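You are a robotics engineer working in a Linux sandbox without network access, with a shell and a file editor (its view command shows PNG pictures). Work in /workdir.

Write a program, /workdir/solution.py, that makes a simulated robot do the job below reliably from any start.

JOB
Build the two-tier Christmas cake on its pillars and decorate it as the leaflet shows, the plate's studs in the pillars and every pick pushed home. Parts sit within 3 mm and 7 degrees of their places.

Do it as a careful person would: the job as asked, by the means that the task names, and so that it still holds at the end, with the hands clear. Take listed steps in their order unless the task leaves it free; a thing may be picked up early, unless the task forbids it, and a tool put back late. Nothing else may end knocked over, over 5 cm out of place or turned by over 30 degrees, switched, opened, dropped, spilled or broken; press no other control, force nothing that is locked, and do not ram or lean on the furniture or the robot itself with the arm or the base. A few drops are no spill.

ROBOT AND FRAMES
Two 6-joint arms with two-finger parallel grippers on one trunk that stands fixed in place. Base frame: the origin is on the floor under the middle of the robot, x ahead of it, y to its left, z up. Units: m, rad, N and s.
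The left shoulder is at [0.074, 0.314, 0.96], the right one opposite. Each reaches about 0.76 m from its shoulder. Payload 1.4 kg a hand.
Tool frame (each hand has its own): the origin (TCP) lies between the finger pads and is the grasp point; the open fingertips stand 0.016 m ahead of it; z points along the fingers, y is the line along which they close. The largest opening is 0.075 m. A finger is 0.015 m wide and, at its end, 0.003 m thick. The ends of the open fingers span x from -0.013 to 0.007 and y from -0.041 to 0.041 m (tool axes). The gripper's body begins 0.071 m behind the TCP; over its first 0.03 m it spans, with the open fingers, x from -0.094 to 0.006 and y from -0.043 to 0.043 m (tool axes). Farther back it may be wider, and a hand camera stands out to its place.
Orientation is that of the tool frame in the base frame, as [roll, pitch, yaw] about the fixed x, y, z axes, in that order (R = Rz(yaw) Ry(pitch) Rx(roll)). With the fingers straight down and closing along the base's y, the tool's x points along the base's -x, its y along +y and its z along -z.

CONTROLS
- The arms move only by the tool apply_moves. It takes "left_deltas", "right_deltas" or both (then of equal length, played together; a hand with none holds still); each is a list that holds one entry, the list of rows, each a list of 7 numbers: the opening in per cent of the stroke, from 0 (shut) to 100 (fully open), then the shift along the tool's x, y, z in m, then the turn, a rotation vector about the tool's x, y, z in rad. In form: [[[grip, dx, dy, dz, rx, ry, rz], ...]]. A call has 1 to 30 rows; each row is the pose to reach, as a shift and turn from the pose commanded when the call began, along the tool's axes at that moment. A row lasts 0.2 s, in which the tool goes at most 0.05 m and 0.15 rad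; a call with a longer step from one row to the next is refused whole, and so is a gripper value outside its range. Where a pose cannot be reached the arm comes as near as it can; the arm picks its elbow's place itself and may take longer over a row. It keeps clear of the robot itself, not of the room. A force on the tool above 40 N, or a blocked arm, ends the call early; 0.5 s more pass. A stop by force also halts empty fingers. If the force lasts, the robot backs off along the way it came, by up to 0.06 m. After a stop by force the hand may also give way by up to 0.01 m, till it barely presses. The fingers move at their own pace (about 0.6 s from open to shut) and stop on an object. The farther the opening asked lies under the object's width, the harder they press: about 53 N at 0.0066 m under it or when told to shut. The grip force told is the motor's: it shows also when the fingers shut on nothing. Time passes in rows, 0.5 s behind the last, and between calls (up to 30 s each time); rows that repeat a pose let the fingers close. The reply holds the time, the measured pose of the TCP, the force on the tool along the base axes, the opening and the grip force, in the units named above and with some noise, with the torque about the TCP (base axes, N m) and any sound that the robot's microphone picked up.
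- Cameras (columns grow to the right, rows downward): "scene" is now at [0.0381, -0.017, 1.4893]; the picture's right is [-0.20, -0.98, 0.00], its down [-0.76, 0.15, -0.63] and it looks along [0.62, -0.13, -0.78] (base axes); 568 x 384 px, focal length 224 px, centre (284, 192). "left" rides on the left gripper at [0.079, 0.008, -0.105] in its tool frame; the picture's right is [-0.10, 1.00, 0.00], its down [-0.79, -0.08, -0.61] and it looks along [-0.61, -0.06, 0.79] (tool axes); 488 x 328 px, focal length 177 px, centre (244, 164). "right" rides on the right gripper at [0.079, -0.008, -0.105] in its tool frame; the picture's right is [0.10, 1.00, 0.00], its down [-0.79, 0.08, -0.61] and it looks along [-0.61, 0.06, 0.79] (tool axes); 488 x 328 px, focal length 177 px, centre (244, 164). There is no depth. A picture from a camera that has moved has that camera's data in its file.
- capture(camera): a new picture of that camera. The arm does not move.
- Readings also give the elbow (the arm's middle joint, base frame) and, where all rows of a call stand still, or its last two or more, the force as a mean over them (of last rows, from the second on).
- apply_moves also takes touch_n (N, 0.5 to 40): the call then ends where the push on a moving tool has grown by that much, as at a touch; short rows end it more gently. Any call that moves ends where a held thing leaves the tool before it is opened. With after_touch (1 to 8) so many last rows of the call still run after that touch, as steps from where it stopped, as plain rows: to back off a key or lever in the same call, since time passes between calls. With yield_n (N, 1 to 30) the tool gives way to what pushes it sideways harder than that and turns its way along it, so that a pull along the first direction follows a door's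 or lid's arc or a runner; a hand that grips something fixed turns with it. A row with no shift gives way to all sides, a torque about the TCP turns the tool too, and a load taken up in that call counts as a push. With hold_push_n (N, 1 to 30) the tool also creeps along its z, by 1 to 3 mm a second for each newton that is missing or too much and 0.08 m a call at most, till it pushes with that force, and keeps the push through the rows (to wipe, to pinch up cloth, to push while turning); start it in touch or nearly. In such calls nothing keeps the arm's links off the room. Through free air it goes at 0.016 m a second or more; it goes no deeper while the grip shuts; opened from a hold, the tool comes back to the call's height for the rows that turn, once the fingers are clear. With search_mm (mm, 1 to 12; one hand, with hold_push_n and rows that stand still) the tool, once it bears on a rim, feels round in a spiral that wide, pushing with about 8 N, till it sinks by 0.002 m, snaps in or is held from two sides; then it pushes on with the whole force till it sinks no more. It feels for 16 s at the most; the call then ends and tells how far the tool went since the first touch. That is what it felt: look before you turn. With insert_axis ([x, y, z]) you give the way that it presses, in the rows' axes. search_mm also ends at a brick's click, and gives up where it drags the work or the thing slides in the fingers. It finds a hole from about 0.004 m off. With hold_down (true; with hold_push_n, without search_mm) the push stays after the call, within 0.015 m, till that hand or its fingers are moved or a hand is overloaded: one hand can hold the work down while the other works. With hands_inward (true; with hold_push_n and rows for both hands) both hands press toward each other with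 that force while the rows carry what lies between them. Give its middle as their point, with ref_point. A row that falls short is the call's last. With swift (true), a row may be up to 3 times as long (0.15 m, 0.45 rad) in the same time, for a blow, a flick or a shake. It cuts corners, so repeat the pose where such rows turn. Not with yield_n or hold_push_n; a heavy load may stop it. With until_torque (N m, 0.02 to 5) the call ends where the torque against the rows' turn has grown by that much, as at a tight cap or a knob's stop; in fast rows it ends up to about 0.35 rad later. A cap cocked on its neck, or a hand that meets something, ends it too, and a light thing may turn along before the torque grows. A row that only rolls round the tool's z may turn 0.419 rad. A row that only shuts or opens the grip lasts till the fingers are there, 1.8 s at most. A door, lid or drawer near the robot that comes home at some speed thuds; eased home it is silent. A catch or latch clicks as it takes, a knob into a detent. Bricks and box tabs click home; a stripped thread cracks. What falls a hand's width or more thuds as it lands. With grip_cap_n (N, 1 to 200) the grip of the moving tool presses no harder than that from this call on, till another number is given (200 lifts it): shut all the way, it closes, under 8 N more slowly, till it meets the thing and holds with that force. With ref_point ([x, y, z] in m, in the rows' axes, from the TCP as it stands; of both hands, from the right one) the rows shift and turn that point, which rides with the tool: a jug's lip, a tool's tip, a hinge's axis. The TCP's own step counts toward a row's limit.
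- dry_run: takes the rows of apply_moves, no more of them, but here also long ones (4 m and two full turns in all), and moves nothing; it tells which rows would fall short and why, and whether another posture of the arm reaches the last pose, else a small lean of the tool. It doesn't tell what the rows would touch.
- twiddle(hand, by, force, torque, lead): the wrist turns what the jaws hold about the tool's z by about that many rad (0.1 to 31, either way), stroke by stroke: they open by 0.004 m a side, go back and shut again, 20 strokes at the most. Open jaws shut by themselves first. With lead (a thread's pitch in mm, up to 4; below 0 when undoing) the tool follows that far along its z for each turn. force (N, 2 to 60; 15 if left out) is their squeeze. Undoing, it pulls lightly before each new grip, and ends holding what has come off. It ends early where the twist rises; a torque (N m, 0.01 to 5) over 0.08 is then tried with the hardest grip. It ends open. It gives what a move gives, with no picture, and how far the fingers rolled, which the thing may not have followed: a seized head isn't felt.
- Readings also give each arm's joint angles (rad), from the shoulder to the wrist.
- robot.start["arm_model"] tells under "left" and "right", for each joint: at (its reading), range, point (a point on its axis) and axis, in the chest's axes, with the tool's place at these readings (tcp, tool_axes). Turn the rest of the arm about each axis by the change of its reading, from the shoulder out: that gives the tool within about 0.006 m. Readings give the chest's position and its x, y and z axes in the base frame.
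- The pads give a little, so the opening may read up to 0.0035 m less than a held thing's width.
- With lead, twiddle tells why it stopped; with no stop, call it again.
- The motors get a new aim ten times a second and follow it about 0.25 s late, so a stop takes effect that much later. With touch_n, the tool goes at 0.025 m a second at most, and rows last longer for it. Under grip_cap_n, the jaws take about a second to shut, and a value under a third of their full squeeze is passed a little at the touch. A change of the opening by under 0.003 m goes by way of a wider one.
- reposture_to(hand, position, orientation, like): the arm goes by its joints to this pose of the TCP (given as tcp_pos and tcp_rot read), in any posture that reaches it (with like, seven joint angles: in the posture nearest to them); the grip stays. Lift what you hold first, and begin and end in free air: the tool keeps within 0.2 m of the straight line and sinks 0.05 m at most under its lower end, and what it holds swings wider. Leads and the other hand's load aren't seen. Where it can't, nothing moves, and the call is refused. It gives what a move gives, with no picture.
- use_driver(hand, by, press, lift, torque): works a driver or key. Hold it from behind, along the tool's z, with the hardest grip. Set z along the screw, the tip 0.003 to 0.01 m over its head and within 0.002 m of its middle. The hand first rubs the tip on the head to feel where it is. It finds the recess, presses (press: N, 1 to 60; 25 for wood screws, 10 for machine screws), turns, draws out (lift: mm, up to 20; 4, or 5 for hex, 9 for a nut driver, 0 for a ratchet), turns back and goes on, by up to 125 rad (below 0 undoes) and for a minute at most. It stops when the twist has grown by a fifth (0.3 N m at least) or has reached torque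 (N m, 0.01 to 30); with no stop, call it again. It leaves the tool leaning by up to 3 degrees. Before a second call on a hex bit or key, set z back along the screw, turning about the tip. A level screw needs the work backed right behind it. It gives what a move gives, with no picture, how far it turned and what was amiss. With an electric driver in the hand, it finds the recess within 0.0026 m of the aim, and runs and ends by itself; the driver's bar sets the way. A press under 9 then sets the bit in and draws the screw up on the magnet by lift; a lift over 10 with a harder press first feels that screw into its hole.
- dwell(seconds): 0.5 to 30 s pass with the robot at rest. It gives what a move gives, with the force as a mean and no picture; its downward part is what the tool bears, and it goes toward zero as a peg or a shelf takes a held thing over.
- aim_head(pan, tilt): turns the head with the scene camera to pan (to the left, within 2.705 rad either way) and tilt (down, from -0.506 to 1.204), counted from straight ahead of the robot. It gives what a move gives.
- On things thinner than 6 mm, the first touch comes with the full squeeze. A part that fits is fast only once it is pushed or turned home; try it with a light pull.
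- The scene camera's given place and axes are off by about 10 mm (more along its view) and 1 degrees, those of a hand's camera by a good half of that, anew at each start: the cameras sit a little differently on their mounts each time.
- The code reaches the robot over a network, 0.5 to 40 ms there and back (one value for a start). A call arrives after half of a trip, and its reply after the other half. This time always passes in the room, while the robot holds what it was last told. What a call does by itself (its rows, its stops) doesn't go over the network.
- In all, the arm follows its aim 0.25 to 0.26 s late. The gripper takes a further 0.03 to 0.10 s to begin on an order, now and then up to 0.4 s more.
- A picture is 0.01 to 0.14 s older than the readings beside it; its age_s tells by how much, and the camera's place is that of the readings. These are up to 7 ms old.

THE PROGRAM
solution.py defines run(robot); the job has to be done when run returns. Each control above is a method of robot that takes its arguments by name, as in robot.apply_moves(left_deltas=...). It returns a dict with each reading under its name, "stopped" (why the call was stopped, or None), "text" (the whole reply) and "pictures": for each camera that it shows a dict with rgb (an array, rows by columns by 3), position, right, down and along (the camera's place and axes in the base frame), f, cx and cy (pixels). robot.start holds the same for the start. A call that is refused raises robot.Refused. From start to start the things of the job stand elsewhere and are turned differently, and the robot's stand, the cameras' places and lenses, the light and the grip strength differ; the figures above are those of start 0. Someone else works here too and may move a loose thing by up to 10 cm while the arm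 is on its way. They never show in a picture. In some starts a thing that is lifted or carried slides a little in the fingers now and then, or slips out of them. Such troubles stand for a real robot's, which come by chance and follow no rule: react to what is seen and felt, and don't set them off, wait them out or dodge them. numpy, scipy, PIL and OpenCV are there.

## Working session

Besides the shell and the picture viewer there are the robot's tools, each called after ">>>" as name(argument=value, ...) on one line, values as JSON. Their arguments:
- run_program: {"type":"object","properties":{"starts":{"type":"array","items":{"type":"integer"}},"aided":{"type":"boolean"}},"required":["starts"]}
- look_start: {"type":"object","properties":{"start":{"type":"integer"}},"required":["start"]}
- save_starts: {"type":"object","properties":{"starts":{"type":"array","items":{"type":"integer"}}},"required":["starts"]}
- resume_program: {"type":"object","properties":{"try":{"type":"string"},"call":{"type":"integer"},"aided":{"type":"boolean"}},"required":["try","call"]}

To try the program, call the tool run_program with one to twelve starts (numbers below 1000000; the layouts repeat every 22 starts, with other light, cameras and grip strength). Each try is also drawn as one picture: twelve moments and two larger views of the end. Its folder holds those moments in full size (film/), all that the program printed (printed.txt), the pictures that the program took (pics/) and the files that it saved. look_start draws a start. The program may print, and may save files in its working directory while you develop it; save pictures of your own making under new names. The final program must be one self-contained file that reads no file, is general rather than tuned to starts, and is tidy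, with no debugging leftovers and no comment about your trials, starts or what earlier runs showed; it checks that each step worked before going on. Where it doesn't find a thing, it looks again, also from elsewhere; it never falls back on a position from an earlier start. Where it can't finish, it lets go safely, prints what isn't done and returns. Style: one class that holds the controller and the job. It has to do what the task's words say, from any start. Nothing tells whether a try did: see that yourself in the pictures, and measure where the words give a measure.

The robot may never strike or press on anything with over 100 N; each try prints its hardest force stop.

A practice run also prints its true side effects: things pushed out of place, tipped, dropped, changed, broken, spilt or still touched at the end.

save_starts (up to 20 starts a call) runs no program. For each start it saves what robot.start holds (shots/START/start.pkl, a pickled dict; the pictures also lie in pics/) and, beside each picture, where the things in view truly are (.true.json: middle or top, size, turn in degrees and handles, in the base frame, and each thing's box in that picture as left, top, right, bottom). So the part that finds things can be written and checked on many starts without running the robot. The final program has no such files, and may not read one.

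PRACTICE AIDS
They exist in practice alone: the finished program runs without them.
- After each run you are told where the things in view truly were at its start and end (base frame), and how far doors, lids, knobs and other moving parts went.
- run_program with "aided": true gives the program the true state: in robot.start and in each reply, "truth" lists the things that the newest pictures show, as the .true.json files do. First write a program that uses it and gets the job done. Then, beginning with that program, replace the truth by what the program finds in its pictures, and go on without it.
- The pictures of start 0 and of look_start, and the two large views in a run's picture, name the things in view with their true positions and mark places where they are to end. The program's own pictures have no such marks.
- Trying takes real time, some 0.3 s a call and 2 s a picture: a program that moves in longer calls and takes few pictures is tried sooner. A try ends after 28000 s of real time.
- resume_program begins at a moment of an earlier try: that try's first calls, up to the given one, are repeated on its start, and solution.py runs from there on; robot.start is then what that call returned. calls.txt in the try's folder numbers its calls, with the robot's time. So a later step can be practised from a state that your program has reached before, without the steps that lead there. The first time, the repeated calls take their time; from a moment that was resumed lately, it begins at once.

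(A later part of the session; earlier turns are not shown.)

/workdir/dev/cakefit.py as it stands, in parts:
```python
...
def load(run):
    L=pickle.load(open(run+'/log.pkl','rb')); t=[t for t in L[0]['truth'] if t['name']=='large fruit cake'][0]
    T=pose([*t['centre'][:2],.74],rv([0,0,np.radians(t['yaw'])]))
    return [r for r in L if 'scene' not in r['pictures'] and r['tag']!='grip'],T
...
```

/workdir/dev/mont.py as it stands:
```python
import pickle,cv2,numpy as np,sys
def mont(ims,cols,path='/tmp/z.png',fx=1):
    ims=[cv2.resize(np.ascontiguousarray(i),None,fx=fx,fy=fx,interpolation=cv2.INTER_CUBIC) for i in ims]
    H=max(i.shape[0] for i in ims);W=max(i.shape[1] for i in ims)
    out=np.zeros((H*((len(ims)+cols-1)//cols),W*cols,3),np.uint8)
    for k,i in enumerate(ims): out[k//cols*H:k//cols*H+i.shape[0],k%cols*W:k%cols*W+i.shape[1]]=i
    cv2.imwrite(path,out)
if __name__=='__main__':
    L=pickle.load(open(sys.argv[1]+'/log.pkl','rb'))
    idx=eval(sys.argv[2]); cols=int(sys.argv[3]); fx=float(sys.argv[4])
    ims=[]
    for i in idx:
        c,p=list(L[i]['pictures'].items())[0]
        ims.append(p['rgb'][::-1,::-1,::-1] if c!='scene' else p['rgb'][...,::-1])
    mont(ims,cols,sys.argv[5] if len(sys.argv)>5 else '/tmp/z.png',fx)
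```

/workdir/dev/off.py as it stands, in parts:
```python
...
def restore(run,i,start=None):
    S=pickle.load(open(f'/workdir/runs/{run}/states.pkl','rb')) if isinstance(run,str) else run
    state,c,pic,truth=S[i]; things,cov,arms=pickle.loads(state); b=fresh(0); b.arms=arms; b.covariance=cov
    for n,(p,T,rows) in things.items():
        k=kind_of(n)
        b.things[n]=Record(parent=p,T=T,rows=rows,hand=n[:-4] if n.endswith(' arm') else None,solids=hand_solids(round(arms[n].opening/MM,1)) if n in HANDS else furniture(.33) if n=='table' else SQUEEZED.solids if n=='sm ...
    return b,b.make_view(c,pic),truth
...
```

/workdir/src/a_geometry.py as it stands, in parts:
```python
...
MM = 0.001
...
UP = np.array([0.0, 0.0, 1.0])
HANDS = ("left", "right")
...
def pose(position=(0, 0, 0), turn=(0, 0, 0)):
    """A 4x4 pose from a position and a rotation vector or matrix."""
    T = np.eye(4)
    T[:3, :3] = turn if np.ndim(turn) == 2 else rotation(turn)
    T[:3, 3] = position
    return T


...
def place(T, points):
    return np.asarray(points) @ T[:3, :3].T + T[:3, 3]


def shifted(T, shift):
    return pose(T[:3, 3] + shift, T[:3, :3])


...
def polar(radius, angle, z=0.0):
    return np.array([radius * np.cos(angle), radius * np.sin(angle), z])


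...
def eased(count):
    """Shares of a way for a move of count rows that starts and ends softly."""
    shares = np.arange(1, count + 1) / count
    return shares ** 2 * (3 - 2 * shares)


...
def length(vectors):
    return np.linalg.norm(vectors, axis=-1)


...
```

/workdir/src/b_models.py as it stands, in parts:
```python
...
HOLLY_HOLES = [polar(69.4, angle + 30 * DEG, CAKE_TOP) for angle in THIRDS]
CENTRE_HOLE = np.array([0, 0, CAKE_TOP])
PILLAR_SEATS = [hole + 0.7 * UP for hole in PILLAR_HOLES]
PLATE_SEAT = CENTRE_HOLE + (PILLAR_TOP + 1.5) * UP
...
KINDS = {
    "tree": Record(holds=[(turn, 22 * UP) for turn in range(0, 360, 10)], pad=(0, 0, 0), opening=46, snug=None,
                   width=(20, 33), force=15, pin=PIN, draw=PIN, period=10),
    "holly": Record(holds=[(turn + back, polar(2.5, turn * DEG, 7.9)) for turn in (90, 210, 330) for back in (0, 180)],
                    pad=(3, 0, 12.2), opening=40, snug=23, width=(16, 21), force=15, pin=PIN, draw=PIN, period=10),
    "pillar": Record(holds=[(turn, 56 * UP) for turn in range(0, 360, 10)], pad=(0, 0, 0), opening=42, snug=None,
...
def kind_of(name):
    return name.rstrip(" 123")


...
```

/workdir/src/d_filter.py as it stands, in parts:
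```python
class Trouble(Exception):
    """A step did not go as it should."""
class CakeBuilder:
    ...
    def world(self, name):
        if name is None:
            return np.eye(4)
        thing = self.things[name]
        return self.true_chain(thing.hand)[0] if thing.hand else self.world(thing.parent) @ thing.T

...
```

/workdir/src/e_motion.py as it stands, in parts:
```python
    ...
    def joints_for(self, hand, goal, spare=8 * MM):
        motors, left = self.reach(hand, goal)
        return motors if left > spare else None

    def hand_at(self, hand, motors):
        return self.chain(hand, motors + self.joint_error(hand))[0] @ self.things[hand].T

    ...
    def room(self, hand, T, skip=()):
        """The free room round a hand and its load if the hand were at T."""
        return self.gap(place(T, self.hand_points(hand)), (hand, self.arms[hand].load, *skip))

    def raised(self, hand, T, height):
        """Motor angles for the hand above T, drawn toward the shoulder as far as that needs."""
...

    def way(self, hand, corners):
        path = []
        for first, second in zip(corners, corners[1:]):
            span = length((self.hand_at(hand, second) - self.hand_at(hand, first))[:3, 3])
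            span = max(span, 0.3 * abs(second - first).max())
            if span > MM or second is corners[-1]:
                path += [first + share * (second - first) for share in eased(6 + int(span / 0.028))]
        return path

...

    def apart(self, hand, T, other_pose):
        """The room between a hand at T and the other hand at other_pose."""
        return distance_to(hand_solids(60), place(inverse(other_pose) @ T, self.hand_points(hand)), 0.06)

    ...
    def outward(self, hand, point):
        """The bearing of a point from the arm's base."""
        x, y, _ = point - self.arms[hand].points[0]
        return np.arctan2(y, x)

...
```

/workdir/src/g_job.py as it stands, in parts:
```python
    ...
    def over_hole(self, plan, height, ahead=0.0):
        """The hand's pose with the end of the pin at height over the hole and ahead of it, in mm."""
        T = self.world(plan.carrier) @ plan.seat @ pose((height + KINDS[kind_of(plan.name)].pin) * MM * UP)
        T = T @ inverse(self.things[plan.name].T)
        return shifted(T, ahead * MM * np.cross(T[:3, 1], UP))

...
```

```bash
cd /workdir && cat src/h_small.py src/i_order.py; cat dev/harness.py; cat /tmp/t7.py; cat dev/build.py; cat dev/off.py dev/ins.py dev/show.py
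```

```text
    # ------------------------------------------------------------ the small cake, which is too wide for one hand

    @staticmethod
    def clasp(hand, stance, gap=0.0):
        """A hand's pose with both fingertips against the small cake's side.

        A stance is the small cake's place, the yaw of the pair of hands and their tilt.
        """
        side = SIDE[hand]
        axes, chord = hand_axes(-side * 77 * DEG, stance[4]), 0.887 * np.sqrt(0.05 ** 2 - CLASP ** 2 / 4)
        tips = polar(chord, side * 103 * DEG, CLASP_HEIGHT) + [0, side * gap, 0]
        return upright(stance[:3], stance[3]) @ pose(tips - axes @ FINGERTIPS, axes)

    def burden(self, stances, cost=0.0, most=np.inf, gap=-0.003):
        """Adds to cost what it takes both hands to hold the small cake at these stances, until it passes most."""
        for stance, hand in product(stances, HANDS):
            if cost < most:
                cost += self.hardship(hand, self.clasp(hand, stance, gap), 0, CLASP, ["small cake", "table"], 0.02)
        return cost

    def plan_lift(self):
        """The stance at a place on the table from which the small cake can be lifted."""
        here = self.world("small cake")[:3, 3]
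        places = [(here, -0.5)]
        for x, y in product((0.07, 0.09, 0.11), np.arange(-0.32, -0.1, 0.03)):
            point = np.array([self.table_edge + x, y, TABLE_Z])
            way = np.linspace(here, point, 12)[2:] + 0.012 * UP
            if self.gap(way, ("small cake", "table", *HANDS), 0.09) > 0.07:
                places.append((point, 0.3 * length(point - here)))
        best = Record(cost=np.inf)
        for (point, cost), yaw in product(places, np.arange(-21, 10, 3) * DEG):
            stance = np.r_[point, yaw, CLASP_TILT]
            cost = self.burden([stance + LIFT, stance + LIFT + 0.06 * RISE, stance], cost + 2 * yaw ** 2, best.cost)
            cost = self.burden([stance, stance + 0.06 * RISE], cost, best.cost, 0.025)
            best = min(best, Record(stance=stance, cost=cost), key=lambda option: option.cost)
        if best.cost == np.inf:
            raise Trouble("the hands cannot get round the small cake")
        self.say('lift cost', best.cost * 100)
        return best.stance

    def plan_carry(self, start):
        """Stances for the small cake's way from start: just off the table, high beside the plate, and over the peg."""
        peg, low = place(self.world("plate"), (PEG_TOP * MM + CARRIED) * UP), start + LIFT
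        ends = [np.r_[peg, yaw * DEG, tilt * DEG] for yaw, tilt in product(range(-12, 19, 3), (78, 75, 72, 69))]
        end = min(ends, key=lambda end: self.burden([end, end - 0.04 * RISE], 3 * abs(end[4] - low[4]) + end[3] ** 2))
        best = Record(cost=np.inf)
        for inward, across, higher, swing in product((0, 0.03, 0.06), np.arange(0, 0.25, 0.04), (0, 0.04), (0, -0.12, 0.12)):
            high = np.r_[low[:2] + (-inward, across), end[2] + higher, low[3] + swing, low[4]]
            way = np.vstack([np.linspace(high, end, 9), np.linspace(high, low, 8, False)[1:]])
            cost = 3 * (length((high - low)[:3]) + length((end - high)[:3])) + 3 * swing ** 2
            room = self.gap(np.vstack([part_skin("small cake") + stance[:3] for stance in way]), ("small cake", "table", *HANDS))
            cost = self.burden(way, cost if room > 0.015 else np.inf, best.cost)
            best = min(best, Record(high=high, cost=cost), key=lambda option: option.cost)
        if best.cost == np.inf:
            raise Trouble("the hands cannot take the small cake to its place")
        self.say('carry cost', best.cost * 100, self.burden([end, end - 0.04 * RISE]) * 100)
        return low, best.high, end

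    def drag(self, goal):
        """Hooks the right hand's fingers behind the small cake and draws it over the table."""
        name, hand, arm = "small cake", "right", self.arms["right"]

        def hook(point, out, up, tilt):
            x, y, _ = self.world(name)[:3, 3] - goal
            yaw = np.arctan2(y, x)
            axes = hand_axes(yaw, tilt)
            return pose(point + polar(0.0415 + out, yaw, 0.059 + up) - axes @ [0.007, 0, -0.012], axes)

        def steepest(point, up):
            for tilt in np.arange(10, 72, 3) * DEG:
                if self.joints_for(hand, hook(point, 0.008, up, tilt), 0.012) is not None:
                    return tilt
            raise Trouble("the small cake is out of reach")

        start = self.world(name)[:3, 3]
        tilt = steepest(start, 0.035)
        self.set_grip(hand, 0.05)
        self.travel(hand, hook(start, -0.04, 0.07, tilt))
        self.see([name], hand)
        start = self.world(name)[:3, 3]
        self.slide(hand, hook(start, 0.008, 0.035, tilt))
        self.slide(hand, hook(start, 0.006, 0, tilt))
        for point in np.linspace(start, goal, int(length(goal - start) / 0.07) + 2)[1:]:
            arm.push = 2 * (goal - start) / length(goal - start) - 2 * ramp(tilt, 35 * DEG, 55 * DEG) * UP
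            tilt = max(steepest(point, 0), tilt - 15 * DEG)
            self.say('lag', tilt / DEG, self.slide(hand, hook(point, 0, 0, tilt), learn=0) * 1e3, self.reading['right_force'])
        arm.push = np.zeros(3)
        self.slide(hand, hook(goal, 0.012, 0.005, tilt))
        self.slide(hand, hook(goal, 0.012, 0.07, tilt))
        self.reset(name, None, pose(goal), spread((12, 12, 0.2), 0.05))
        self.watch(hand, goal)
        self.see([name], hand)
        self.tell('dragged', goal * 1e3, self.truth_of(name))

    def carry(self, stance, gap=0.0, squeeze=0.0, weight=0.0):
        """Moves both hands together to a stance."""
        goals = {hand: self.clasp(hand, stance, gap) for hand in HANDS}
        count = max(len(between(self.world(hand), goal)) for hand, goal in goals.items())
        paths, tips = {}, pose(FINGERTIPS)
        for hand, goal in goals.items():
            self.arms[hand].push = rotation(stance[3] * UP) @ [0, -SIDE[hand] * squeeze, weight / 2]
            way = between(self.world(hand) @ tips, goal @ tips, count=count)
            paths[hand] = self.track(hand, [step @ inverse(tips) for step in way])
        self.follow(paths, 0.0 if squeeze else 0.7)
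        self.say('carry', stance[:3] * 1e3, gap * 1e3, squeeze, 'span', self.span() * 1e3, *[((goals[h] - self.world(h))[:3, 3] * 1e3, self.reading[h + '_force']) for h in HANDS])

    def span(self):
        return length(place(self.world("left") - self.world("right"), FINGERTIPS))

    def cradle(self):
        """The frame midway between the fingertips of both hands, with y along the line that joins them."""
        left, right = self.world("left"), self.world("right")
        across = place(left - right, FINGERTIPS) / self.span()
        up = np.cross((left - right)[:3, 1], across)
        up /= length(up)
        return pose(place(left + right, FINGERTIPS) / 2, np.c_[np.cross(across, up), across, up])

    def fetch(self):
        """Brings the small cake to where both hands can lift it."""
        for _ in range(3):
            stance = self.plan_lift()
            self.tell('plan', stance * [1e3, 1e3, 1e3, 57.3, 57.3], self.reading['time'])
            if length(stance[:3] - self.world("small cake")[:3, 3]) < MM:
                return stance
            self.drag(stance[:3])
        raise Trouble("the small cake does not come within reach")

    def see_held(self):
        """Looks at the small cake between the hands; tells how far it has sunk in them."""
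        name = "small cake"
        self.things[name].T = inverse(self.world("right")) @ self.cradle() @ self.cradled
        self.loosen(name, spread(2, (2, 2, 0)))
        self.see([name], *HANDS)
        self.cradled = inverse(self.cradle()) @ self.world(name)
        self.say('held', (self.world('small cake') - self.world('plate'))[:3, 3] * 1e3, rotation_vector(self.world('small cake')) / DEG, to_twist(self.cradled) * [1e3, 1e3, 1e3, 57, 57, 57], 'span', self.span() * 1e3, self.truth_of('small cake'), self.reading['time'])
        return -self.cradled[2, 3] - CLASP_HEIGHT

    def over_peg(self):
        """How far the mouth of the small cake's hole is beside the peg and over its top, in mm."""
        x, y, z = (inverse(self.world("plate")) @ self.cradle() @ self.cradled)[:3, 3] / MM
        return np.hypot(x, y), z - PEG_TOP

    def steer(self, height, step):
        """Brings the small cake to a height over the peg by small shifts of both hands, which keep the squeeze."""
        peg, first = place(self.world("plate"), PEG_TOP * MM * UP), self.over_peg()[1]
        marks = np.linspace(first, height, int(abs(first - height) / step) + 3)
        for mark, next_mark in zip(marks, [*marks[1:], height]):
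            cake = self.cradle() @ self.cradled
            miss = np.clip(peg + mark * MM * UP - cake[:3, 3], -4 * MM, 4 * MM)
            shift = (next_mark - mark) * MM * UP + miss * (0.5, 0.4, 0.3)
            righting = -0.15 * cake[2, 1] * SPAN / 2 * UP
            self.command({hand: [shifted(arm.command, share * (shift + SIDE[hand] * righting)) for share in (0.3, 0.7, 1)]
                          for hand, arm in self.arms.items()})
            self.say('  steer', mark, miss * 1e3, rotation_vector(cake) / DEG, 'span', self.span() * 1e3, *[self.reading[h + '_force'] for h in HANDS])

    def thread(self):
        """Sets the mouth of the small cake's hole on the peg."""
        for _ in range(4):
            for height in (9, 5, 5, 5):
                self.steer(height, 2)
                self.see_held()
                if self.over_peg()[0] < 1.8 and height == 5:
                    break
            for _ in range(2):
                self.steer(-5, 1.5)
                self.see_held()
                beside, over = self.over_peg()
                if over < -3 and beside < 3.5:
                    return
        raise Trouble("the small cake does not find the peg")

    def let_go(self, stance, *whereabouts):
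        """Eases the hands apart. The hole under the small cake only takes the peg once the squeeze is off."""
        for _ in range(6):
            across = self.cradle()[:3, 1]
            self.command({hand: [shifted(arm.command, k * MM * (2 * SIDE[hand] * across - UP)) for k in range(1, 5)]
                          for hand, arm in self.arms.items()})
            self.say('let go', self.span() * 1e3, *[self.reading[h + '_force'] for h in HANDS])
            if self.span() > 0.095:
                break
        vars(self.things["small cake"]).update(solids=MODELS["small cake"], error=MODEL_ERROR)
        self.reset("small cake", *whereabouts)
        self.carry(stance, 0.02)

    def embrace(self, start):
        """Brings the fingertips of both hands against the small cake and squeezes."""
        name = "small cake"
        for hand in HANDS[::-1]:
            self.set_grip(hand, CLASP)
            self.travel(hand, self.clasp(hand, start + 0.06 * RISE, 0.025), False)
            self.see([name], hand)
            start[:3] = self.world(name)[:3, 3]
        self.carry(start, 0.02)
        self.see([name], *HANDS)
        start[:3] = self.world(name)[:3, 3]
        self.carry(start, 0.012)
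        self.carry(start, 0, SQUEEZE)
        self.reset(name, "right", inverse(self.world("right")) @ upright(start[:3], start[3]), spread(4, (3, 3, 0.5)))
        vars(self.things[name]).update(vars(SQUEEZED))
        self.cradled = pose((0.0092, 0, -CLASP_HEIGHT))

    def stack(self):
        """Takes the small cake between the fingertips of both hands and sets it on the plate."""
        name, seat = "small cake", pose(PLATE_TOP * MM * UP)
        start = self.fetch()
        stances = self.plan_carry(start)
        self.tell('high', *[stance * [1e3, 1e3, 1e3, 57.3, 57.3] for stance in stances])
        self.embrace(start)
        passed, sunk = [], 0.0
        try:
            for stance, most in zip(stances, (0.009, 0.015, 0.03)):
                passed.append(stance)
                self.carry(stance + sunk * RISE, 0, SQUEEZE, WEIGHT)
                sunk = max(self.see_held(), 0)
                if sunk > most:
                    raise Trouble("the small cake slides in the hands")
            self.thread()
        except Trouble as trouble:
            self.tell('TROUBLE in hands', trouble)
            for stance in passed[::-1]:
                self.carry(stance + (sunk + 0.005) * RISE, 0, SQUEEZE, WEIGHT)
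            self.carry(start + sunk * RISE, 0, SQUEEZE)
            self.let_go(start, None, pose(start[:3]), spread((15, 15, 0.2), 0.05))
            raise
        self.let_go(stance - (CARRIED + 0.01) * RISE, "plate", seat, spread(3, 3))
        self.see([name], *HANDS)
        self.tell('released', to_twist(inverse(seat) @ self.things[name].T) * [1e3, 1e3, 1e3, 57, 57, 57], self.truth_of(name))
        self.confirm(name, "plate", seat)

    # ------------------------------------------------------------ the order of work, and setbacks

    def back_off(self):
        """Notes what the hands have lost and takes them out of close quarters."""
        for hand, arm in self.arms.items():
            arm.push = np.zeros(3)
            if arm.load:
                self.set_grip(hand, 0, KINDS[kind_of(arm.load)].force)
                if arm.opening < 5 * MM:
                    self.tell('LOST', arm.load, self.truth_of(arm.load))
                    self.attach(arm.load, None)
                    self.lost, arm.load = arm.load, None
            if not arm.load and arm.opening < 0.035:
                self.set_grip(hand, 0.044)
            for _ in range(6):
                here = self.world(hand)
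                if self.room(hand, here, HANDS) > 0.012:
                    break
                self.slide(hand, shifted(here, 0.02 * UP) if arm.load else backed(here, 0.025))

    def recover(self, name):
        """Looks for a part that has left the fingers in the holes where it may have stayed."""
        last = self.world(name)
        holes = [("block", pose(np.array(hole[:3]) * MM)) for hole in BLOCK_HOLES.values()]
        holes += [("cake", pose(hole * MM)) for hole in (CENTRE_HOLE, *HOLLY_HOLES, *PILLAR_SEATS)]
        carrier, seat = min(holes, key=lambda hole: length((self.world(hole[0]) @ hole[1] - last)[:2, 3]))
        self.reset(name, carrier, upright(seat[:3, 3], yaw_of(inverse(self.world(carrier)) @ last)), spread((1, 1, 5), (3, 3, 15)))
        self.watch("left", self.world(name)[:3, 3])
        self.see([name], "left")

    def persist(self, step, *arguments):
        """Does a step; after a setback it takes stock and begins that step again."""
        for attempt in range(ATTEMPTS):
            try:
                if attempt:
                    self.back_off()
                    self.survey()
                    if self.lost:
                        self.recover(self.lost)
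                        self.lost = None
                return step(*arguments)
            except Trouble as trouble:
                print(f"Setback: {trouble}.")
                self.tell('TROUBLE', trouble, self.reading['time'])
                self.checkpoint('trouble%d' % self.robot.calls)
        raise Trouble("it went wrong too often")

    def size_up(self):
        """Finds all things, and brings each arm into line with the large cake."""
        self.survey()
        for hand in HANDS[::-1]:
            self.watch(hand, place(self.world("cake"), CENTRE_HOLE * MM))
            self.see(["cake"], hand)

    def set_plate(self):
        if self.things["plate"].parent is None:
            self.watch("right", self.world("plate")[:3, 3])
            view = self.picture("right")
            self.take_in(view)
            if not self.search(view, "plate", [self.world("plate")], 0.01):
                raise Trouble("the plate is not seen where it should be")
        self.fill("plate", "cake", pose(PLATE_SEAT * MM))

    def build(self):
        self.furnish()
        self.persist(self.size_up)
        for kind, holes in (("tree", [CENTRE_HOLE]), ("holly", HOLLY_HOLES), ("pillar", PILLAR_SEATS)):
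            self.checkpoint(kind)
            for hole in sorted(holes, key=lambda hole: -length(place(self.world("cake"), hole * MM) - self.arms["left"].points[0])):
                self.persist(self.fill, kind, "cake", pose(hole * MM))
        self.checkpoint('plate')
        self.persist(self.set_plate)
        self.checkpoint('small')
        self.persist(self.stack)
        self.checkpoint('flake')
        self.persist(self.fill, "snowflake", "small cake", pose(SMALL_TOP * MM * UP))
        for hand in HANDS:
            self.park(hand)
import os, pickle, time
np.set_printoptions(precision=1, suppress=True, linewidth=200, formatter={'float': lambda x: '%.1f' % x})
TRUE = {'large fruit cake': 'cake', 'separator plate': 'plate', 'small fruit cake': 'small cake', 'pillar block': 'block',
        'cake pillar': 'pillar', 'holly pick': 'holly', 'sugar fir tree': 'tree', 'snowflake topper': 'snowflake'}


class Spy:
    def __init__(s, robot): s.r = robot; s.start = robot.start; s.Refused = robot.Refused; s.calls = 0; s.truth = robot.start.get('truth'); s.log = []
    def __getattr__(s, n):
        def call(**k):
            s.calls += 1
            r = getattr(s.r, n)(**k)
            if 'truth' in r: s.truth = r['truth']
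            if r.get('stopped'): open('log.txt', 'a').write('c%d == STOPPED %s\n' % (s.calls, r['stopped']))
            t = r.get('text', '')
            for w in ('sound', 'click', 'thud', 'hear'):
                if w in t:
                    open('log.txt', 'a').write('c%d == SOUND %s\n' % (s.calls, [l for l in t.splitlines() if w in l])); break
            s.log.append((n, k, r))
            return r
        return call


def draw(b, view, fits={}, k=3):
    im = cv2.resize((255 * (view.image / 255) ** .8)[..., ::-1].astype('u1'), None, fx=k, fy=k, interpolation=cv2.INTER_CUBIC)
    C = inverse(b.world(view.camera))
    for name, t in b.things.items():
        if not t.solids: continue
        others = [(x.solids, C @ b.world(o)) for o, x in b.things.items() if o != name and x.solids]
        l = outline(view, t.solids, C @ b.world(name), others)
        for u in pixels(view, place(C @ b.world(name), l.points)): cv2.circle(im, tuple(((u + .5) * k).astype(int)), 1, (255, 0, 0), -1)
    return im[::-1, ::-1] if view.camera != 'scene camera' else im


class Dev(CakeBuilder):
    verbose = False
    def __init__(s, robot):
        s.shots = 0; s.notes = ''; s.states = []
        super().__init__(Spy(robot))
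    def make_view(s, camera, picture):
        s.view = super().make_view(camera, picture); return s.view
    def fit(s, view, name):
        r = super().fit(view, name)
        if r is not None: s.notes += ' %s:%d/%.2f/%.1f' % (name.replace(' ', ''), r.count, r.support, r.surprise)
        return r
    def observe(s, view, name, support):
        r = super().observe(view, name, support)
        if r is False: s.notes += '!'
        return r
    def picture(s, c):
        v = super().picture(c); v.raw = s.robot.log[-1][2]['pictures'][c]; v.truth = s.robot.truth; v.call = s.robot.calls; s.robot.log = []
        return v
    def record(s, view):
        if not hasattr(view, 'raw') or hasattr(view, 'done'): return
        s.flush(); view.done = True; s.pending = view
        s.states.append((pickle.dumps(({n: (t.parent, t.T, t.rows) for n, t in s.things.items()}, s.covariance, s.arms)), view.camera[:-7], view.raw, view.truth))
    def take_in(s, view):
        s.record(view); return super().take_in(view)
    def locate(s, view, name):
        s.record(view); return super().locate(view, name)
    def flush(s):
        if getattr(s, 'pending', None) is None: return
        open('fits.txt', 'a').write('#%d c%d %s%s\n' % (s.shots, s.pending.call, s.pending.camera[:-7], s.notes))
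        s.shots += 1; s.pending = None; s.notes = ''
    def look(s, *cameras):
        r = super().look(*cameras); s.flush(); return r
    def truth_of(s, name):
        T = s.world(name); c = [t for t in s.robot.truth or [] if name.startswith(TRUE.get(t['name'], '?'))]
        if not c: return 'unseen'
        t = min(c, key=lambda t: length(np.array(t['centre']) - T[:3, 3]))
        P = np.vstack([x.points for x in s.things[name].solids]); mid = (P.max(0) + P.min(0)) / 2
        return 'true %s tilt %s yaw %s | est %s lean %.1f yaw %.0f' % (t['centre'], t['tilt'], t['yaw'], ' '.join('%.4f' % v for v in place(T, mid)), lean_of(T) / DEG, yaw_of(T) / DEG)
    def felt(s, h):
        a = s.arms[h]; return (s.solve(h, a.command, a.joints)[0] - a.joints) * 1e3
    def save(s): pickle.dump(s.states, open('states.pkl', 'wb'))
    def say(s, *a): open('log.txt', 'a').write('#%d c%d ' % (s.shots, s.robot.calls) + ' '.join('%.1f' % x if isinstance(x, float) else str(x) for x in a) + '\n')
    def tell(s, *a): s.say('==', *a)
    def checkpoint(s, tag):
        s.flush(); d = {k: v for k, v in vars(s).items() if k not in ('robot', 'states', 'view', 'pending')}
        pickle.dump((s.robot.calls, d), open('ck_%s.pkl' % tag, 'wb')); s.say('checkpoint', tag)


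def resumed(robot, blob):
    import base64, zlib
    calls, d = pickle.loads(zlib.decompress(base64.b85decode(blob)))
    b = Dev.__new__(Dev); vars(b).update(d); b.robot = Spy(robot); b.robot.calls = calls; b.states = []; b.shots = 0
    for n, t in b.things.items():
        if kind_of(n) in MODELS: t.solids = MODELS[kind_of(n)]
        t.error = MODEL_ERROR
    b.take_reading(robot.start)
    return b
def run(robot):
    b = Dev(robot)
    try:
        b.build()
    except Trouble as e:
        b.tell('GAVE UP', e, b.reading['time'])
    finally:
        b.flush(); b.save()
import sys,glob
parts=sorted(glob.glob('/workdir/src/[a-z]_*.py'))
s=''.join(open(p).read() for p in parts if not (len(sys.argv)>1 and p.endswith('z_run.py')))
for p in sys.argv[1:]: s+='\n\n'+open(p).read()
open('/workdir/solution.py','w').write(s)
import sys,pickle,json,glob,time,os; sys.path.insert(0,'/workdir/dev')
from mont import mont
for f in sorted(glob.glob('/workdir/src/[a-y]_*.py'))[:3]: exec(compile(open(f).read(),f,'exec'))
exec(compile(''.join(open(f).read() for f in sorted(glob.glob('/workdir/src/[a-y]_*.py'))[3:]),'cls','exec'))
exec(open('/workdir/dev/harness.py').read())
CakeBuilder.notes=""
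def fresh(start): return CakeBuilder(Record(start=pickle.load(open(f'/workdir/shots/{start}/start.pkl','rb'))))
def truths(start): return json.load(open(f'/workdir/shots/{start}/pics/000_scene.true.json'))['things']
def restore(run,i,start=None):
    S=pickle.load(open(f'/workdir/runs/{run}/states.pkl','rb')) if isinstance(run,str) else run
    state,c,pic,truth=S[i]; things,cov,arms=pickle.loads(state); b=fresh(0); b.arms=arms; b.covariance=cov
    for n,(p,T,rows) in things.items():
        k=kind_of(n)
        b.things[n]=Record(parent=p,T=T,rows=rows,hand=n[:-4] if n.endswith(' arm') else None,solids=hand_solids(round(arms[n].opening/MM,1)) if n in HANDS else furniture(.33) if n=='table' else SQUEEZED.solids if n=='small cake' and p=='right' else MODELS.get(k,()),error=SQUEEZED.error if n=='small cake' and p=='right' else MODEL_ERROR)
    return b,b.make_view(c,pic),truth
def replay(run,first,last,start=None,show=None):
    """carries the filter through the pictures of a run (joints from the pictures)"""
    S=pickle.load(open(f'/workdir/runs/{run}/states.pkl','rb')); b,v,t=restore(S,first); b.__class__=Dev; ims=[]
    for i in range(first,last+1):
        arms=pickle.loads(S[i][0])[2]
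        for h in HANDS:
            b.note_joints(h,arms[h].joints); b.arms[h].opening=arms[h].opening; b.things[h].solids=hand_solids(round(arms[h].opening/MM,1))
        v=CakeBuilder.make_view(b,S[i][1],S[i][2]); b.notes=''; t0=time.time(); b.take_in(v); print('#%d %s%s %.1fs'%(i,S[i][1],b.notes,time.time()-t0)); ims.append(draw(b,v))
    return b,ims
def relook(S,i):
    b,v,t=restore(S,i); b.__class__=Dev; b.notes=''; b.take_in(v); return b,v,'#%d %s%s'%(i,S[i][1],b.notes)
def layout(start):
    d={}
    for f in glob.glob(f'/workdir/shots/{start}/pics/*.true.json'):
        for t in json.load(open(f))['things']: d[TRUE[t['name']]]=t
    L={n:upright([*d[n]['centre'][:2],TABLE_Z+STANDING[n]*MM],d[n]['yaw']*DEG) for n in STANDING if n in d}
    if 'block' not in L: L['block']=upright([*d['tree']['centre'][:2],TABLE_Z],d['tree']['yaw']*DEG)@pose((.03,.0116,0))
    return L
def ideal(start):
    b=fresh(start); b.furnish(); b.table_edge=.35; b.things['table'].solids=furniture(.33)
    for n,T in layout(start).items(): b.reset(n,None,T,spread(1,1))
    return b
"""one line for each pick and insertion of a run"""
import sys,re,glob
want=sys.argv[2].split(',') if len(sys.argv)>2 else ['']
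for f in sorted(glob.glob(f'/workdir/runs/{sys.argv[1]}*/log.txt'),key=lambda f:int(f.split('start')[-1].split('/')[0])):
    cur='';st=f.split('start')[-1].split('/')[0]; show=False
    for l in open(f):
        m=re.search(r'(#\d+) c\d+ == (\S+(?: \d)?) (left|right) tilt (\d+)',l)
        if m:
            if cur and show: print(cur)
            cur=f'{st} {m[1]} {m[2]} {m[3][0]}{m[4]}'; show=any(m[2].startswith(w) for w in want)
        m=re.search(r'in hand (\S+) \[(\S+) (\S+) (\S+)',l)
        if m: cur+=f' w{m[1]}'
        m=re.search(r'tip \[(\S+) (\S+) (\S+)\] lean \[.*?\] \[\S+ \S+ (\S+)\](?: true .*? tilt (\d+))?',l)
        if m and float(m[3])<9: cur+=' %.1f/%.1f'%((float(m[1])**2+float(m[2])**2)**.5,float(m[3]))+(f'({float(m[4]):.0f}N,{m[5]}°)' if float(m[3])<0 else '')
        m=re.search(r'== (\S+(?: \d)?) \[(\S+) (\S+) (\S+) (\S+) (\S+) \S+ (?:true \[.*?, .*?, (.*?)\] tilt (\d+))?',l)
        if m and m[1] not in('plan','high','dragged'): cur+=f' => {m[2]},{m[3]},{m[4]} {m[5]},{m[6]} z{m[7]} {m[8]}°'
        m=re.search(r'(#\d+).*== TROUBLE (.*?)( [\d.]+)?$',l)
        if m: cur+=f' !!{m[1]} '+m[2].replace('the ','').replace(' where it should be','')[:60]
    if cur and show: print(cur)
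"""show.py run 'idx list' cols half [raw]: crops about the hand's TCP"""
exec(open('/workdir/dev/off.py').read())
run=sys.argv[1]; S=pickle.load(open(f'/workdir/runs/{run}/states.pkl','rb')); ims=[]; half=int(sys.argv[4]); mode=sys.argv[5] if len(sys.argv)>5 else 'o'
name=sys.argv[6] if len(sys.argv)>6 else None
for i in eval(sys.argv[2]):
    b,v,t=relook(S,i); print(t[:300])
    o=draw(b,v); raw=cv2.resize((255*(v.image/255)**.8)[...,::-1].astype('u1'),None,fx=3,fy=3,interpolation=cv2.INTER_CUBIC)
    u=np.array([244,164.]) if v.camera!='scene camera' else np.array([284,192.])
    if name: u=pixels(v,(inverse(b.world(v.camera))@b.world(name))[:3,3])
    if v.camera!='scene camera': raw=raw[::-1,::-1]; u=np.array([488,328])-u
    for m in mode:
        im=o if m=='o' else raw
        if half: 
            im=cv2.getRectSubPix(np.ascontiguousarray(im),(half*6,half*6),tuple(map(float,u*3))); im=cv2.resize(im,(380,380),interpolation=cv2.INTER_CUBIC)
        else: im=cv2.resize(im,None,fx=.45,fy=.45,interpolation=cv2.INTER_AREA)
        im=np.ascontiguousarray(im); cv2.putText(im,str(i),(5,20),0,.7,(0,255,255),2); ims.append(im)
mont(ims,int(sys.argv[3]))
```

```bash
cd /workdir && ls runs | tail -30; for s in 33 40 29; do echo "--- $s"; grep -n -B4 -A4 -m1 "STOPPED" runs/043_start$s/log.txt | cut -c1-260; done; python3 - <<'E'
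import pickle
s=pickle.load(open('/workdir/shots/0/start.pkl','rb'))
print(s['arm_model']['left']['range'], s['arm_model']['left']['at'])
E
ls runs/043_start33; grep -n "left the tool\|slip" -r runs/0[0-4]*/log.txt | cut -c1-200
```

```text
045_start4
045_start9
046_start1
046_start11
046_start12
046_start13
046_start14
046_start15
046_start17
046_start18
046_start21
046_start4
046_start5
046_start9
047_start17
047_start21
047_start9
048_start12
048_start17
048_start21
049_start1
049_start12
049_start14
049_start15
049_start17
049_start18
049_start21
049_start4
049_start5
049_start9
--- 33
2-#3 c8 == tree left tilt 35 cost 1.03 32.2
3-#7 c23 at grasp [-1.9 0.0 -0.1 -0.2 -0.1 -0.1]
4-#8 c27 at grasp [1.5 -0.2 1.5 -0.0 0.1 -0.0]
5-#9 c31 at grasp [1.2 -0.3 1.5 0.1 0.1 0.1]
6:c34 == STOPPED stopped in row 16 (left hand): the held thing left the tool; the commanded pose is now the measured one
7-#10 c34 == TROUBLE the robot was stopped: stopped in row 16 (left hand): the held thing left the tool; the commanded pose is now the measured one 65.3
8-#10 c34 checkpoint trouble34
9-#10 c35 == LOST tree true [0.465, 0.282, 0.789] tilt 102 yaw -154.0 | est 0.5167 0.2669 0.8243 lean 0.8 yaw -61
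10-#13 c46 == TROUBLE the tree is not seen where it should be 94.1
--- 40
1-#3 c8 checkpoint tree
2-#3 c8 == tree left tilt 45 cost 1.14 30.3
3-#7 c24 at grasp [-0.9 1.2 -0.1 0.2 0.1 0.3]
4-#9 c28 in hand 25.9 [0.5 -2.4 -0.9 -0.4 -0.2 2.7] true [0.508, 0.284, 0.824] tilt 0 yaw -108.0 | est 0.5034 0.2847 0.8246 lean 0.7 yaw -104
5:c30 == STOPPED stopped in row 14 (left hand): the held thing left the tool; the commanded pose is now the measured one
6-c30 == SOUND ['heard: thud, thud, thud']
7-#9 c30 == TROUBLE the robot was stopped: stopped in row 14 (left hand): the held thing left the tool; the commanded pose is now the measured one 74.9
8-#9 c30 checkpoint trouble30
9-#9 c31 == LOST tree true [0.484, 0.194, 0.013] tilt 102 yaw 80.0 | est 0.5040 0.2840 0.9723 lean 0.8 yaw -104
--- 29
24-#51 c152 == holly 1 left tilt 30 cost 1.13 219.4
25-#59 c176 at grasp [-1.4 0.4 -1.6 -0.1 -0.5 -0.1]
26-#61 c181 at grasp [-0.6 0.3 -0.2 -0.1 -0.4 -0.1]
27-#65 c187 in hand 18.6 [-0.1 -1.8 -0.2 -0.4 0.4 1.1] true [0.45, 0.307, 0.807] tilt 1 yaw -90.0 | est 0.4434 0.3087 0.8069 lean 0.4 yaw -89
28:c190 == STOPPED stopped in row 22 (left hand): the held thing left the tool; the commanded pose is now the measured one
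29-c190 == SOUND ['heard: thud']
30-#65 c190 == TROUBLE the robot was stopped: stopped in row 22 (left hand): the held thing left the tool; the commanded pose is now the measured one 287.1
31-#65 c190 checkpoint trouble190
32-#65 c191 == LOST holly 1 true [0.449, 0.19, 0.773] tilt 0 yaw -10.0 | est 0.5395 0.1750 0.9309 lean 0.2 yaw -105
[[-2.58309, 3.01942], [-1.53589, 2.05949], [0.0, 0.0], [0.03491, 3.05433], [-1.53589, 1.53589], [0.03491, 3.10669], [-2.05949, 2.05949]] [-0.78906, 0.06318, 0.0, 1.72351, 1.35507, 1.5783, -0.77981]
calls.txt
ck_tree.pkl
ck_trouble34.pkl
ck_trouble46.pkl
ck_trouble52.pkl
ck_trouble58.pkl
film
film.png
fits.txt
log.txt
pics
printed.txt
solution.py
states.pkl
runs/031_start0/log.txt:31:#54 c170 == TROUBLE the robot was stopped: stopped in row 5 (left hand): the held thing left the tool; the commanded pose is now the measured one 238.8
runs/031_start5/log.txt:15:#26 c89 == TROUBLE the robot was stopped: stopped in row 6 (right hand): the held thing left the tool; the commanded pose is now the measured one 147.7
runs/031_start6/log.txt:35:#62 c206 == TROUBLE the robot was stopped: stopped in row 5 (left hand): the held thing left the tool; the commanded pose is now the measured one 311.1
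runs/032_start0/log.txt:49:c301 == STOPPED stopped in row 27 (left hand): the held thing left the tool; the commanded pose is now the measured one
runs/032_start0/log.txt:51:#89 c301 == TROUBLE the robot was stopped: stopped in row 27 (left hand): the held thing left the tool; the commanded pose is now the measured one 389.2
runs/032_start1/log.txt:16:c94 == STOPPED stopped in row 5 (right hand): the held thing left the tool; the commanded pose is now the measured one
runs/032_start1/log.txt:17:#27 c94 == TROUBLE the robot was stopped: stopped in row 5 (right hand): the held thing left the tool; the commanded pose is now the measured one 150.2
runs/043_start29/log.txt:28:c190 == STOPPED stopped in row 22 (left hand): the held thing left the tool; the commanded pose is now the measured one
runs/043_start29/log.txt:30:#65 c190 == TROUBLE the robot was stopped: stopped in row 22 (left hand): the held thing left the tool; the commanded pose is now the measured one 287.1
runs/043_start33/log.txt:6:c34 == STOPPED stopped in row 16 (left hand): the held thing left the tool; the commanded pose is now the measured one
runs/043_start33/log.txt:7:#10 c34 == TROUBLE the robot was stopped: stopped in row 16 (left hand): the held thing left the tool; the commanded pose is now the measured one 65.3
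runs/043_start40/log.txt:5:c30 == STOPPED stopped in row 14 (left hand): the held thing left the tool; the commanded pose is now the measured one
runs/043_start40/log.txt:7:#9 c30 == TROUBLE the robot was stopped: stopped in row 14 (left hand): the held thing left the tool; the commanded pose is now the measured one 74.9
runs/044_start13/log.txt:15:c37 == STOPPED stopped in row 7 (left hand): the held thing left the tool; the commanded pose is now the measured one
runs/044_start13/log.txt:16:#11 c37 == GAVE UP the robot was stopped: stopped in row 7 (left hand): the held thing left the tool; the commanded pose is now the measured one 105.9
runs/044_start21/log.txt:15:c39 == STOPPED stopped in row 6 (right hand): the held thing left the tool; the commanded pose is now the measured one
runs/044_start21/log.txt:16:#11 c39 == GAVE UP the robot was stopped: stopped in row 6 (right hand): the held thing left the tool; the commanded pose is now the measured one 115.6
```

```bash
cd /workdir && python3 - <<'E'
import pickle
for r in ('043_start29','043_start33','043_start40'):
    S=pickle.load(open(f'runs/{r}/states.pkl','rb'))
    t=S[-1][3]
    print(r,len(S),[(x['name'],x['centre'],x['tilt'],x['yaw']) for x in t if 'holly' in x['name'] or 'tree' in x['name']])
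print(t[0])
E
ls runs/043_start40/film; tail -5 runs/043_start40/calls.txt | cut -c1-200; sed -n 28,33p runs/043_start40/calls.txt | cut -c1-200
```

```text
043_start29 74 [('holly pick', [0.379, 0.346, 0.748], 59, -62.0), ('holly pick', [0.568, -0.077, 0.824], 0, -65.0), ('holly pick', [0.449, 0.19, 0.773], 0, -10.0), ('sugar fir tree', [0.538, -0.015, 0.843], 0, -126.0)]
043_start33 19 [('holly pick', [0.446, 0.258, 0.773], 0, -58.0), ('holly pick', [0.473, 0.207, 0.773], 0, -22.0), ('holly pick', [0.499, 0.154, 0.773], 0, 18.0), ('sugar fir tree', [0.465, 0.282, 0.789], 102, -154.0)]
043_start40 18 [('holly pick', [0.456, 0.328, 0.773], 0, -108.0), ('holly pick', [0.438, 0.273, 0.773], 0, -71.0), ('holly pick', [0.416, 0.217, 0.773], 0, -27.0), ('sugar fir tree', [0.484, 0.194, 0.013], 102, 80.0)]
{'name': 'large fruit cake', 'centre': [0.594, -0.033, 0.783], 'size': [0.23, 0.23, 0.087], 'yaw': -99.0, 'tilt': 0, 'foot_top_z': [0.74, 0.827]}
00_0s.png
01_8s.png
02_24s.png
03_41s.png
04_52s.png
05_72s.png
06_77s.png
07_92s.png
08_99s.png
09_105s.png
10_115s.png
11_121s.png
49 115.8 s aim_head
50 115.8 s capture
51 120.4 s apply_moves
52 120.4 s capture
53 120.8 s capture
28 64.6 s capture
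29 71.7 s apply_moves
30 74.9 s apply_moves
31 77.0 s apply_moves
32 78.4 s apply_moves
33 81.4 s apply_moves
```

View /workdir/runs/043_start29/film.png

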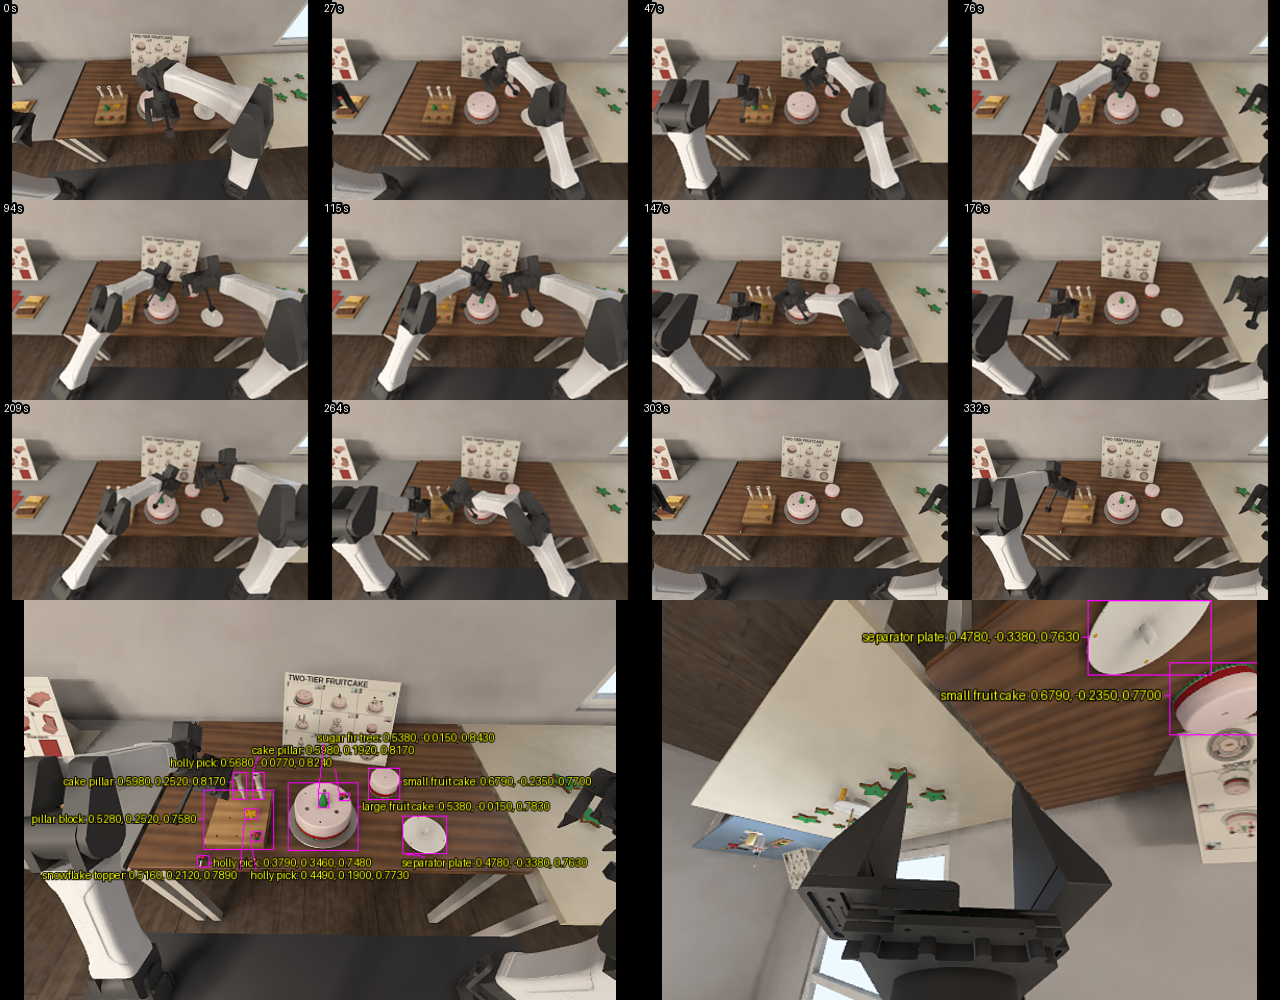

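```bash
cd /workdir && cp -r src /tmp/src_bak_049 && python3 - <<'E'
p='src/e_motion.py'; s=open(p).read()
old=s[s.index("    def way(self, hand, corners):"):s.index("    def apart(self")]
new='''    def shares(self, hand, first, second):
        """Shares of the way between two sets of motor angles, one for each row."""
        span = length((self.hand_at(hand, second) - self.hand_at(hand, first))[:3, 3])
        return eased(6 + int(max(span, 0.3 * abs(second - first).max()) / 0.028))

    def ways(self, hand, start, end):
        """Paths between two sets of motor angles, the lowest first. A load is carried in a flat arc if it can be."""
        middle, shares = (start + end) / 2, self.shares(hand, start, end)[:, None]
        straight, T = start + shares * (end - start), self.hand_at(hand, middle)
        yield list(straight)
        for rise, pull in product(np.arange(0, 0.09, 0.015), (0, 0.03, 0.06)) if self.arms[hand].load else ():
            top = self.joints_for(hand, shifted(T, polar(-pull, self.outward(hand, T[:3, 3]), rise)))
            if top is not None:
                yield list(straight + (4 * shares * (1 - shares)) ** 0.6 * (top - middle))
        for height in (0.9, 0.94, 0.98, 1.02, 1.06, 1.1, 1.15):
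            corners = [start, *(self.raised(hand, self.hand_at(hand, joints), height) for joints in (start, end)), end]
            if all(joints is not None for joints in corners):
                yield [first + share * (second - first) for first, second in zip(corners, corners[1:])
                       if second is end or abs(second - first).max() > 0.003 for share in self.shares(hand, first, second)]

    def route(self, hand, goal, skip):
        """Motor angles along the lowest way to goal that keeps clear of everything, or None."""
        end, enough = self.joints_for(hand, goal, 2 * MM), 0.018 if self.arms[hand].load else 0.03
        if end is None:
            raise Trouble(f"the {hand} hand cannot reach that far")
        ends = [(T[:3, 3], self.room(hand, T, skip) - 3 * MM) for T in (self.world(hand), goal)]
        best = Record(path=None, lack=enough / 2)
        for path in self.ways(hand, self.arms[hand].joints, end):
            lack = 0
            for T in (self.hand_at(hand, joints) for joints in path):
                wanted = min(enough, *(room + 0.2 * length(T[:3, 3] - point) for point, room in ends))
                lack = max(lack, wanted - self.room(hand, T, skip))
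                if lack > best.lack:
                    break
            if lack < best.lack:
                best = Record(path=path, lack=lack)
            if lack <= 0:
                break
        return best.path

'''
s=s.replace(old,new); open(p,'w').write(s)
E
cat > /tmp/r1.py <<'E'
exec(open('/workdir/dev/off.py').read())
import re
for run in sys.argv[1:]:
    S=pickle.load(open(f'/workdir/runs/{run}/states.pkl','rb')); out=[]
    for l in open(f'/workdir/runs/{run}/log.txt'):
        m=re.match(r'#(\d+) c\d+ in hand',l)
        if not m: continue
        b,v,t=restore(S,int(m[1])-1); h=[h for h in HANDS if b.arms[h].load][0]; n=b.arms[h].load; k=kind_of(n)
        if k=='snowflake': continue
        done=[b.things[x].T[:3,3] for x in b.things if b.things[x].parent=='cake']
        holes={'tree':[CENTRE_HOLE],'holly':HOLLY_HOLES,'pillar':PILLAR_SEATS,'plate':[PLATE_SEAT]}[k]
        holes=[x for x in sorted(holes,key=lambda hole: -length(place(b.world("cake"), hole * MM) - b.arms["left"].points[0])) if all(length(x*MM-d)>.01 for d in done)]
        plan=b.plan([n],'cake',pose(holes[0]*MM)); t0=time.time(); path=b.route(h,b.over_hole(plan,20),HANDS); t0=time.time()-t0
        P=np.array([place(b.hand_at(h,j)@b.things[n].T,-KINDS[k].pin*MM*UP) for j in path])
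        out.append('%s%s %d z%.0f x%.0f %.1fs'%(k[0:2],h[0],len(path),P[:,2].max()*1e3-827,P[:,0].min()*1e3,t0))
    print(run,' | '.join(out))
E
ls -d runs/043*; python3 /tmp/r1.py $(ls runs | grep ^043 | head -12)
```

```text
runs/043_start23
runs/043_start25
runs/043_start26
runs/043_start29
runs/043_start31
runs/043_start32
runs/043_start33
runs/043_start35
runs/043_start37
runs/043_start38
runs/043_start40
runs/043_start42
043_start23 trl 18 z48 x499 0.8s | hor 16 z31 x453 0.6s | hol 18 z23 x419 0.4s | hol 20 z24 x411 0.5s | pil 40 z108 x534 1.6s | pil 16 z29 x555 0.4s | pil 14 z24 x509 0.5s | plr 20 z103 x463 1.2s
043_start25 trl 17 z66 x494 0.7s | hor 18 z29 x410 0.9s | hol 20 z85 x446 1.3s | hol 19 z23 x411 0.3s | pil 16 z35 x576 0.5s | pil 15 z35 x507 0.7s | pil 16 z23 x536 0.5s | plr 17 z108 x483 1.1s
043_start26 trl 17 z52 x498 0.8s | hol 22 z34 x438 0.5s | hol 18 z20 x447 0.2s | hol 17 z27 x450 0.5s | pil 16 z28 x560 0.4s | pil 36 z102 x517 2.1s | pil 18 z24 x498 0.6s | plr 21 z102 x532 1.4s
043_start29 trl 16 z51 x486 0.8s | hol 22 z57 x438 1.4s | hol 20 z42 x438 0.8s
043_start31 trl 17 z60 x563 0.7s | hor 17 z56 x480 1.0s | hol 18 z37 x506 0.7s | hol 16 z21 x464 0.4s | pil 14 z33 x630 0.6s | pil 40 z104 x523 1.4s | pil 14 z23 x554 0.4s | plr 21 z108 x529 1.5s
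043_start32 trl 17 z66 x483 0.8s | hor 17 z29 x412 0.7s | hol 21 z87 x422 1.6s | hol 16 z22 x399 0.3s | pil 15 z37 x556 0.6s | pil 38 z102 x506 1.2s | pil 13 z23 x557 0.4s | plr 20 z105 x476 1.1s
043_start33 
043_start35 trl 34 z85 x498 1.3s | hol 24 z91 x430 1.6s | hol 24 z92 x430 1.5s | hol 19 z20 x424 0.4s | pil 20 z37 x582 0.6s | pil 15 z33 x581 0.7s | pil 16 z22 x556 0.4s | plr 22 z101 x482 1.2s
043_start37 trl 16 z38 x513 0.6s | hor 16 z40 x469 0.8s | hol 19 z31 x459 0.5s | hol 15 z21 x441 0.4s | pil 37 z103 x569 1.3s | pil 17 z34 x510 0.6s | pil 12 z23 x538 0.3s | plr 21 z99 x522 1.1s
043_start38 trl 17 z53 x485 0.7s | hol 23 z35 x432 0.5s | hol 18 z22 x424 0.3s | hol 16 z22 x412 0.3s | pil 13 z24 x584 0.3s | pil 18 z75 x511 1.7s | pil 17 z23 x498 0.5s | plr 19 z102 x465 1.1s
043_start40 trl 37 z87 x504 1.1s
043_start42 trl 38 z123 x527 1.2s | hor 20 z55 x424 1.5s | hol 39 z99 x450 1.7s | hol 19 z53 x460 0.9s | pil 18 z36 x585 0.7s | pil 18 z59 x590 1.2s | pil 13 z22 x520 0.3s | plr 21 z99 x588 0.9s
```

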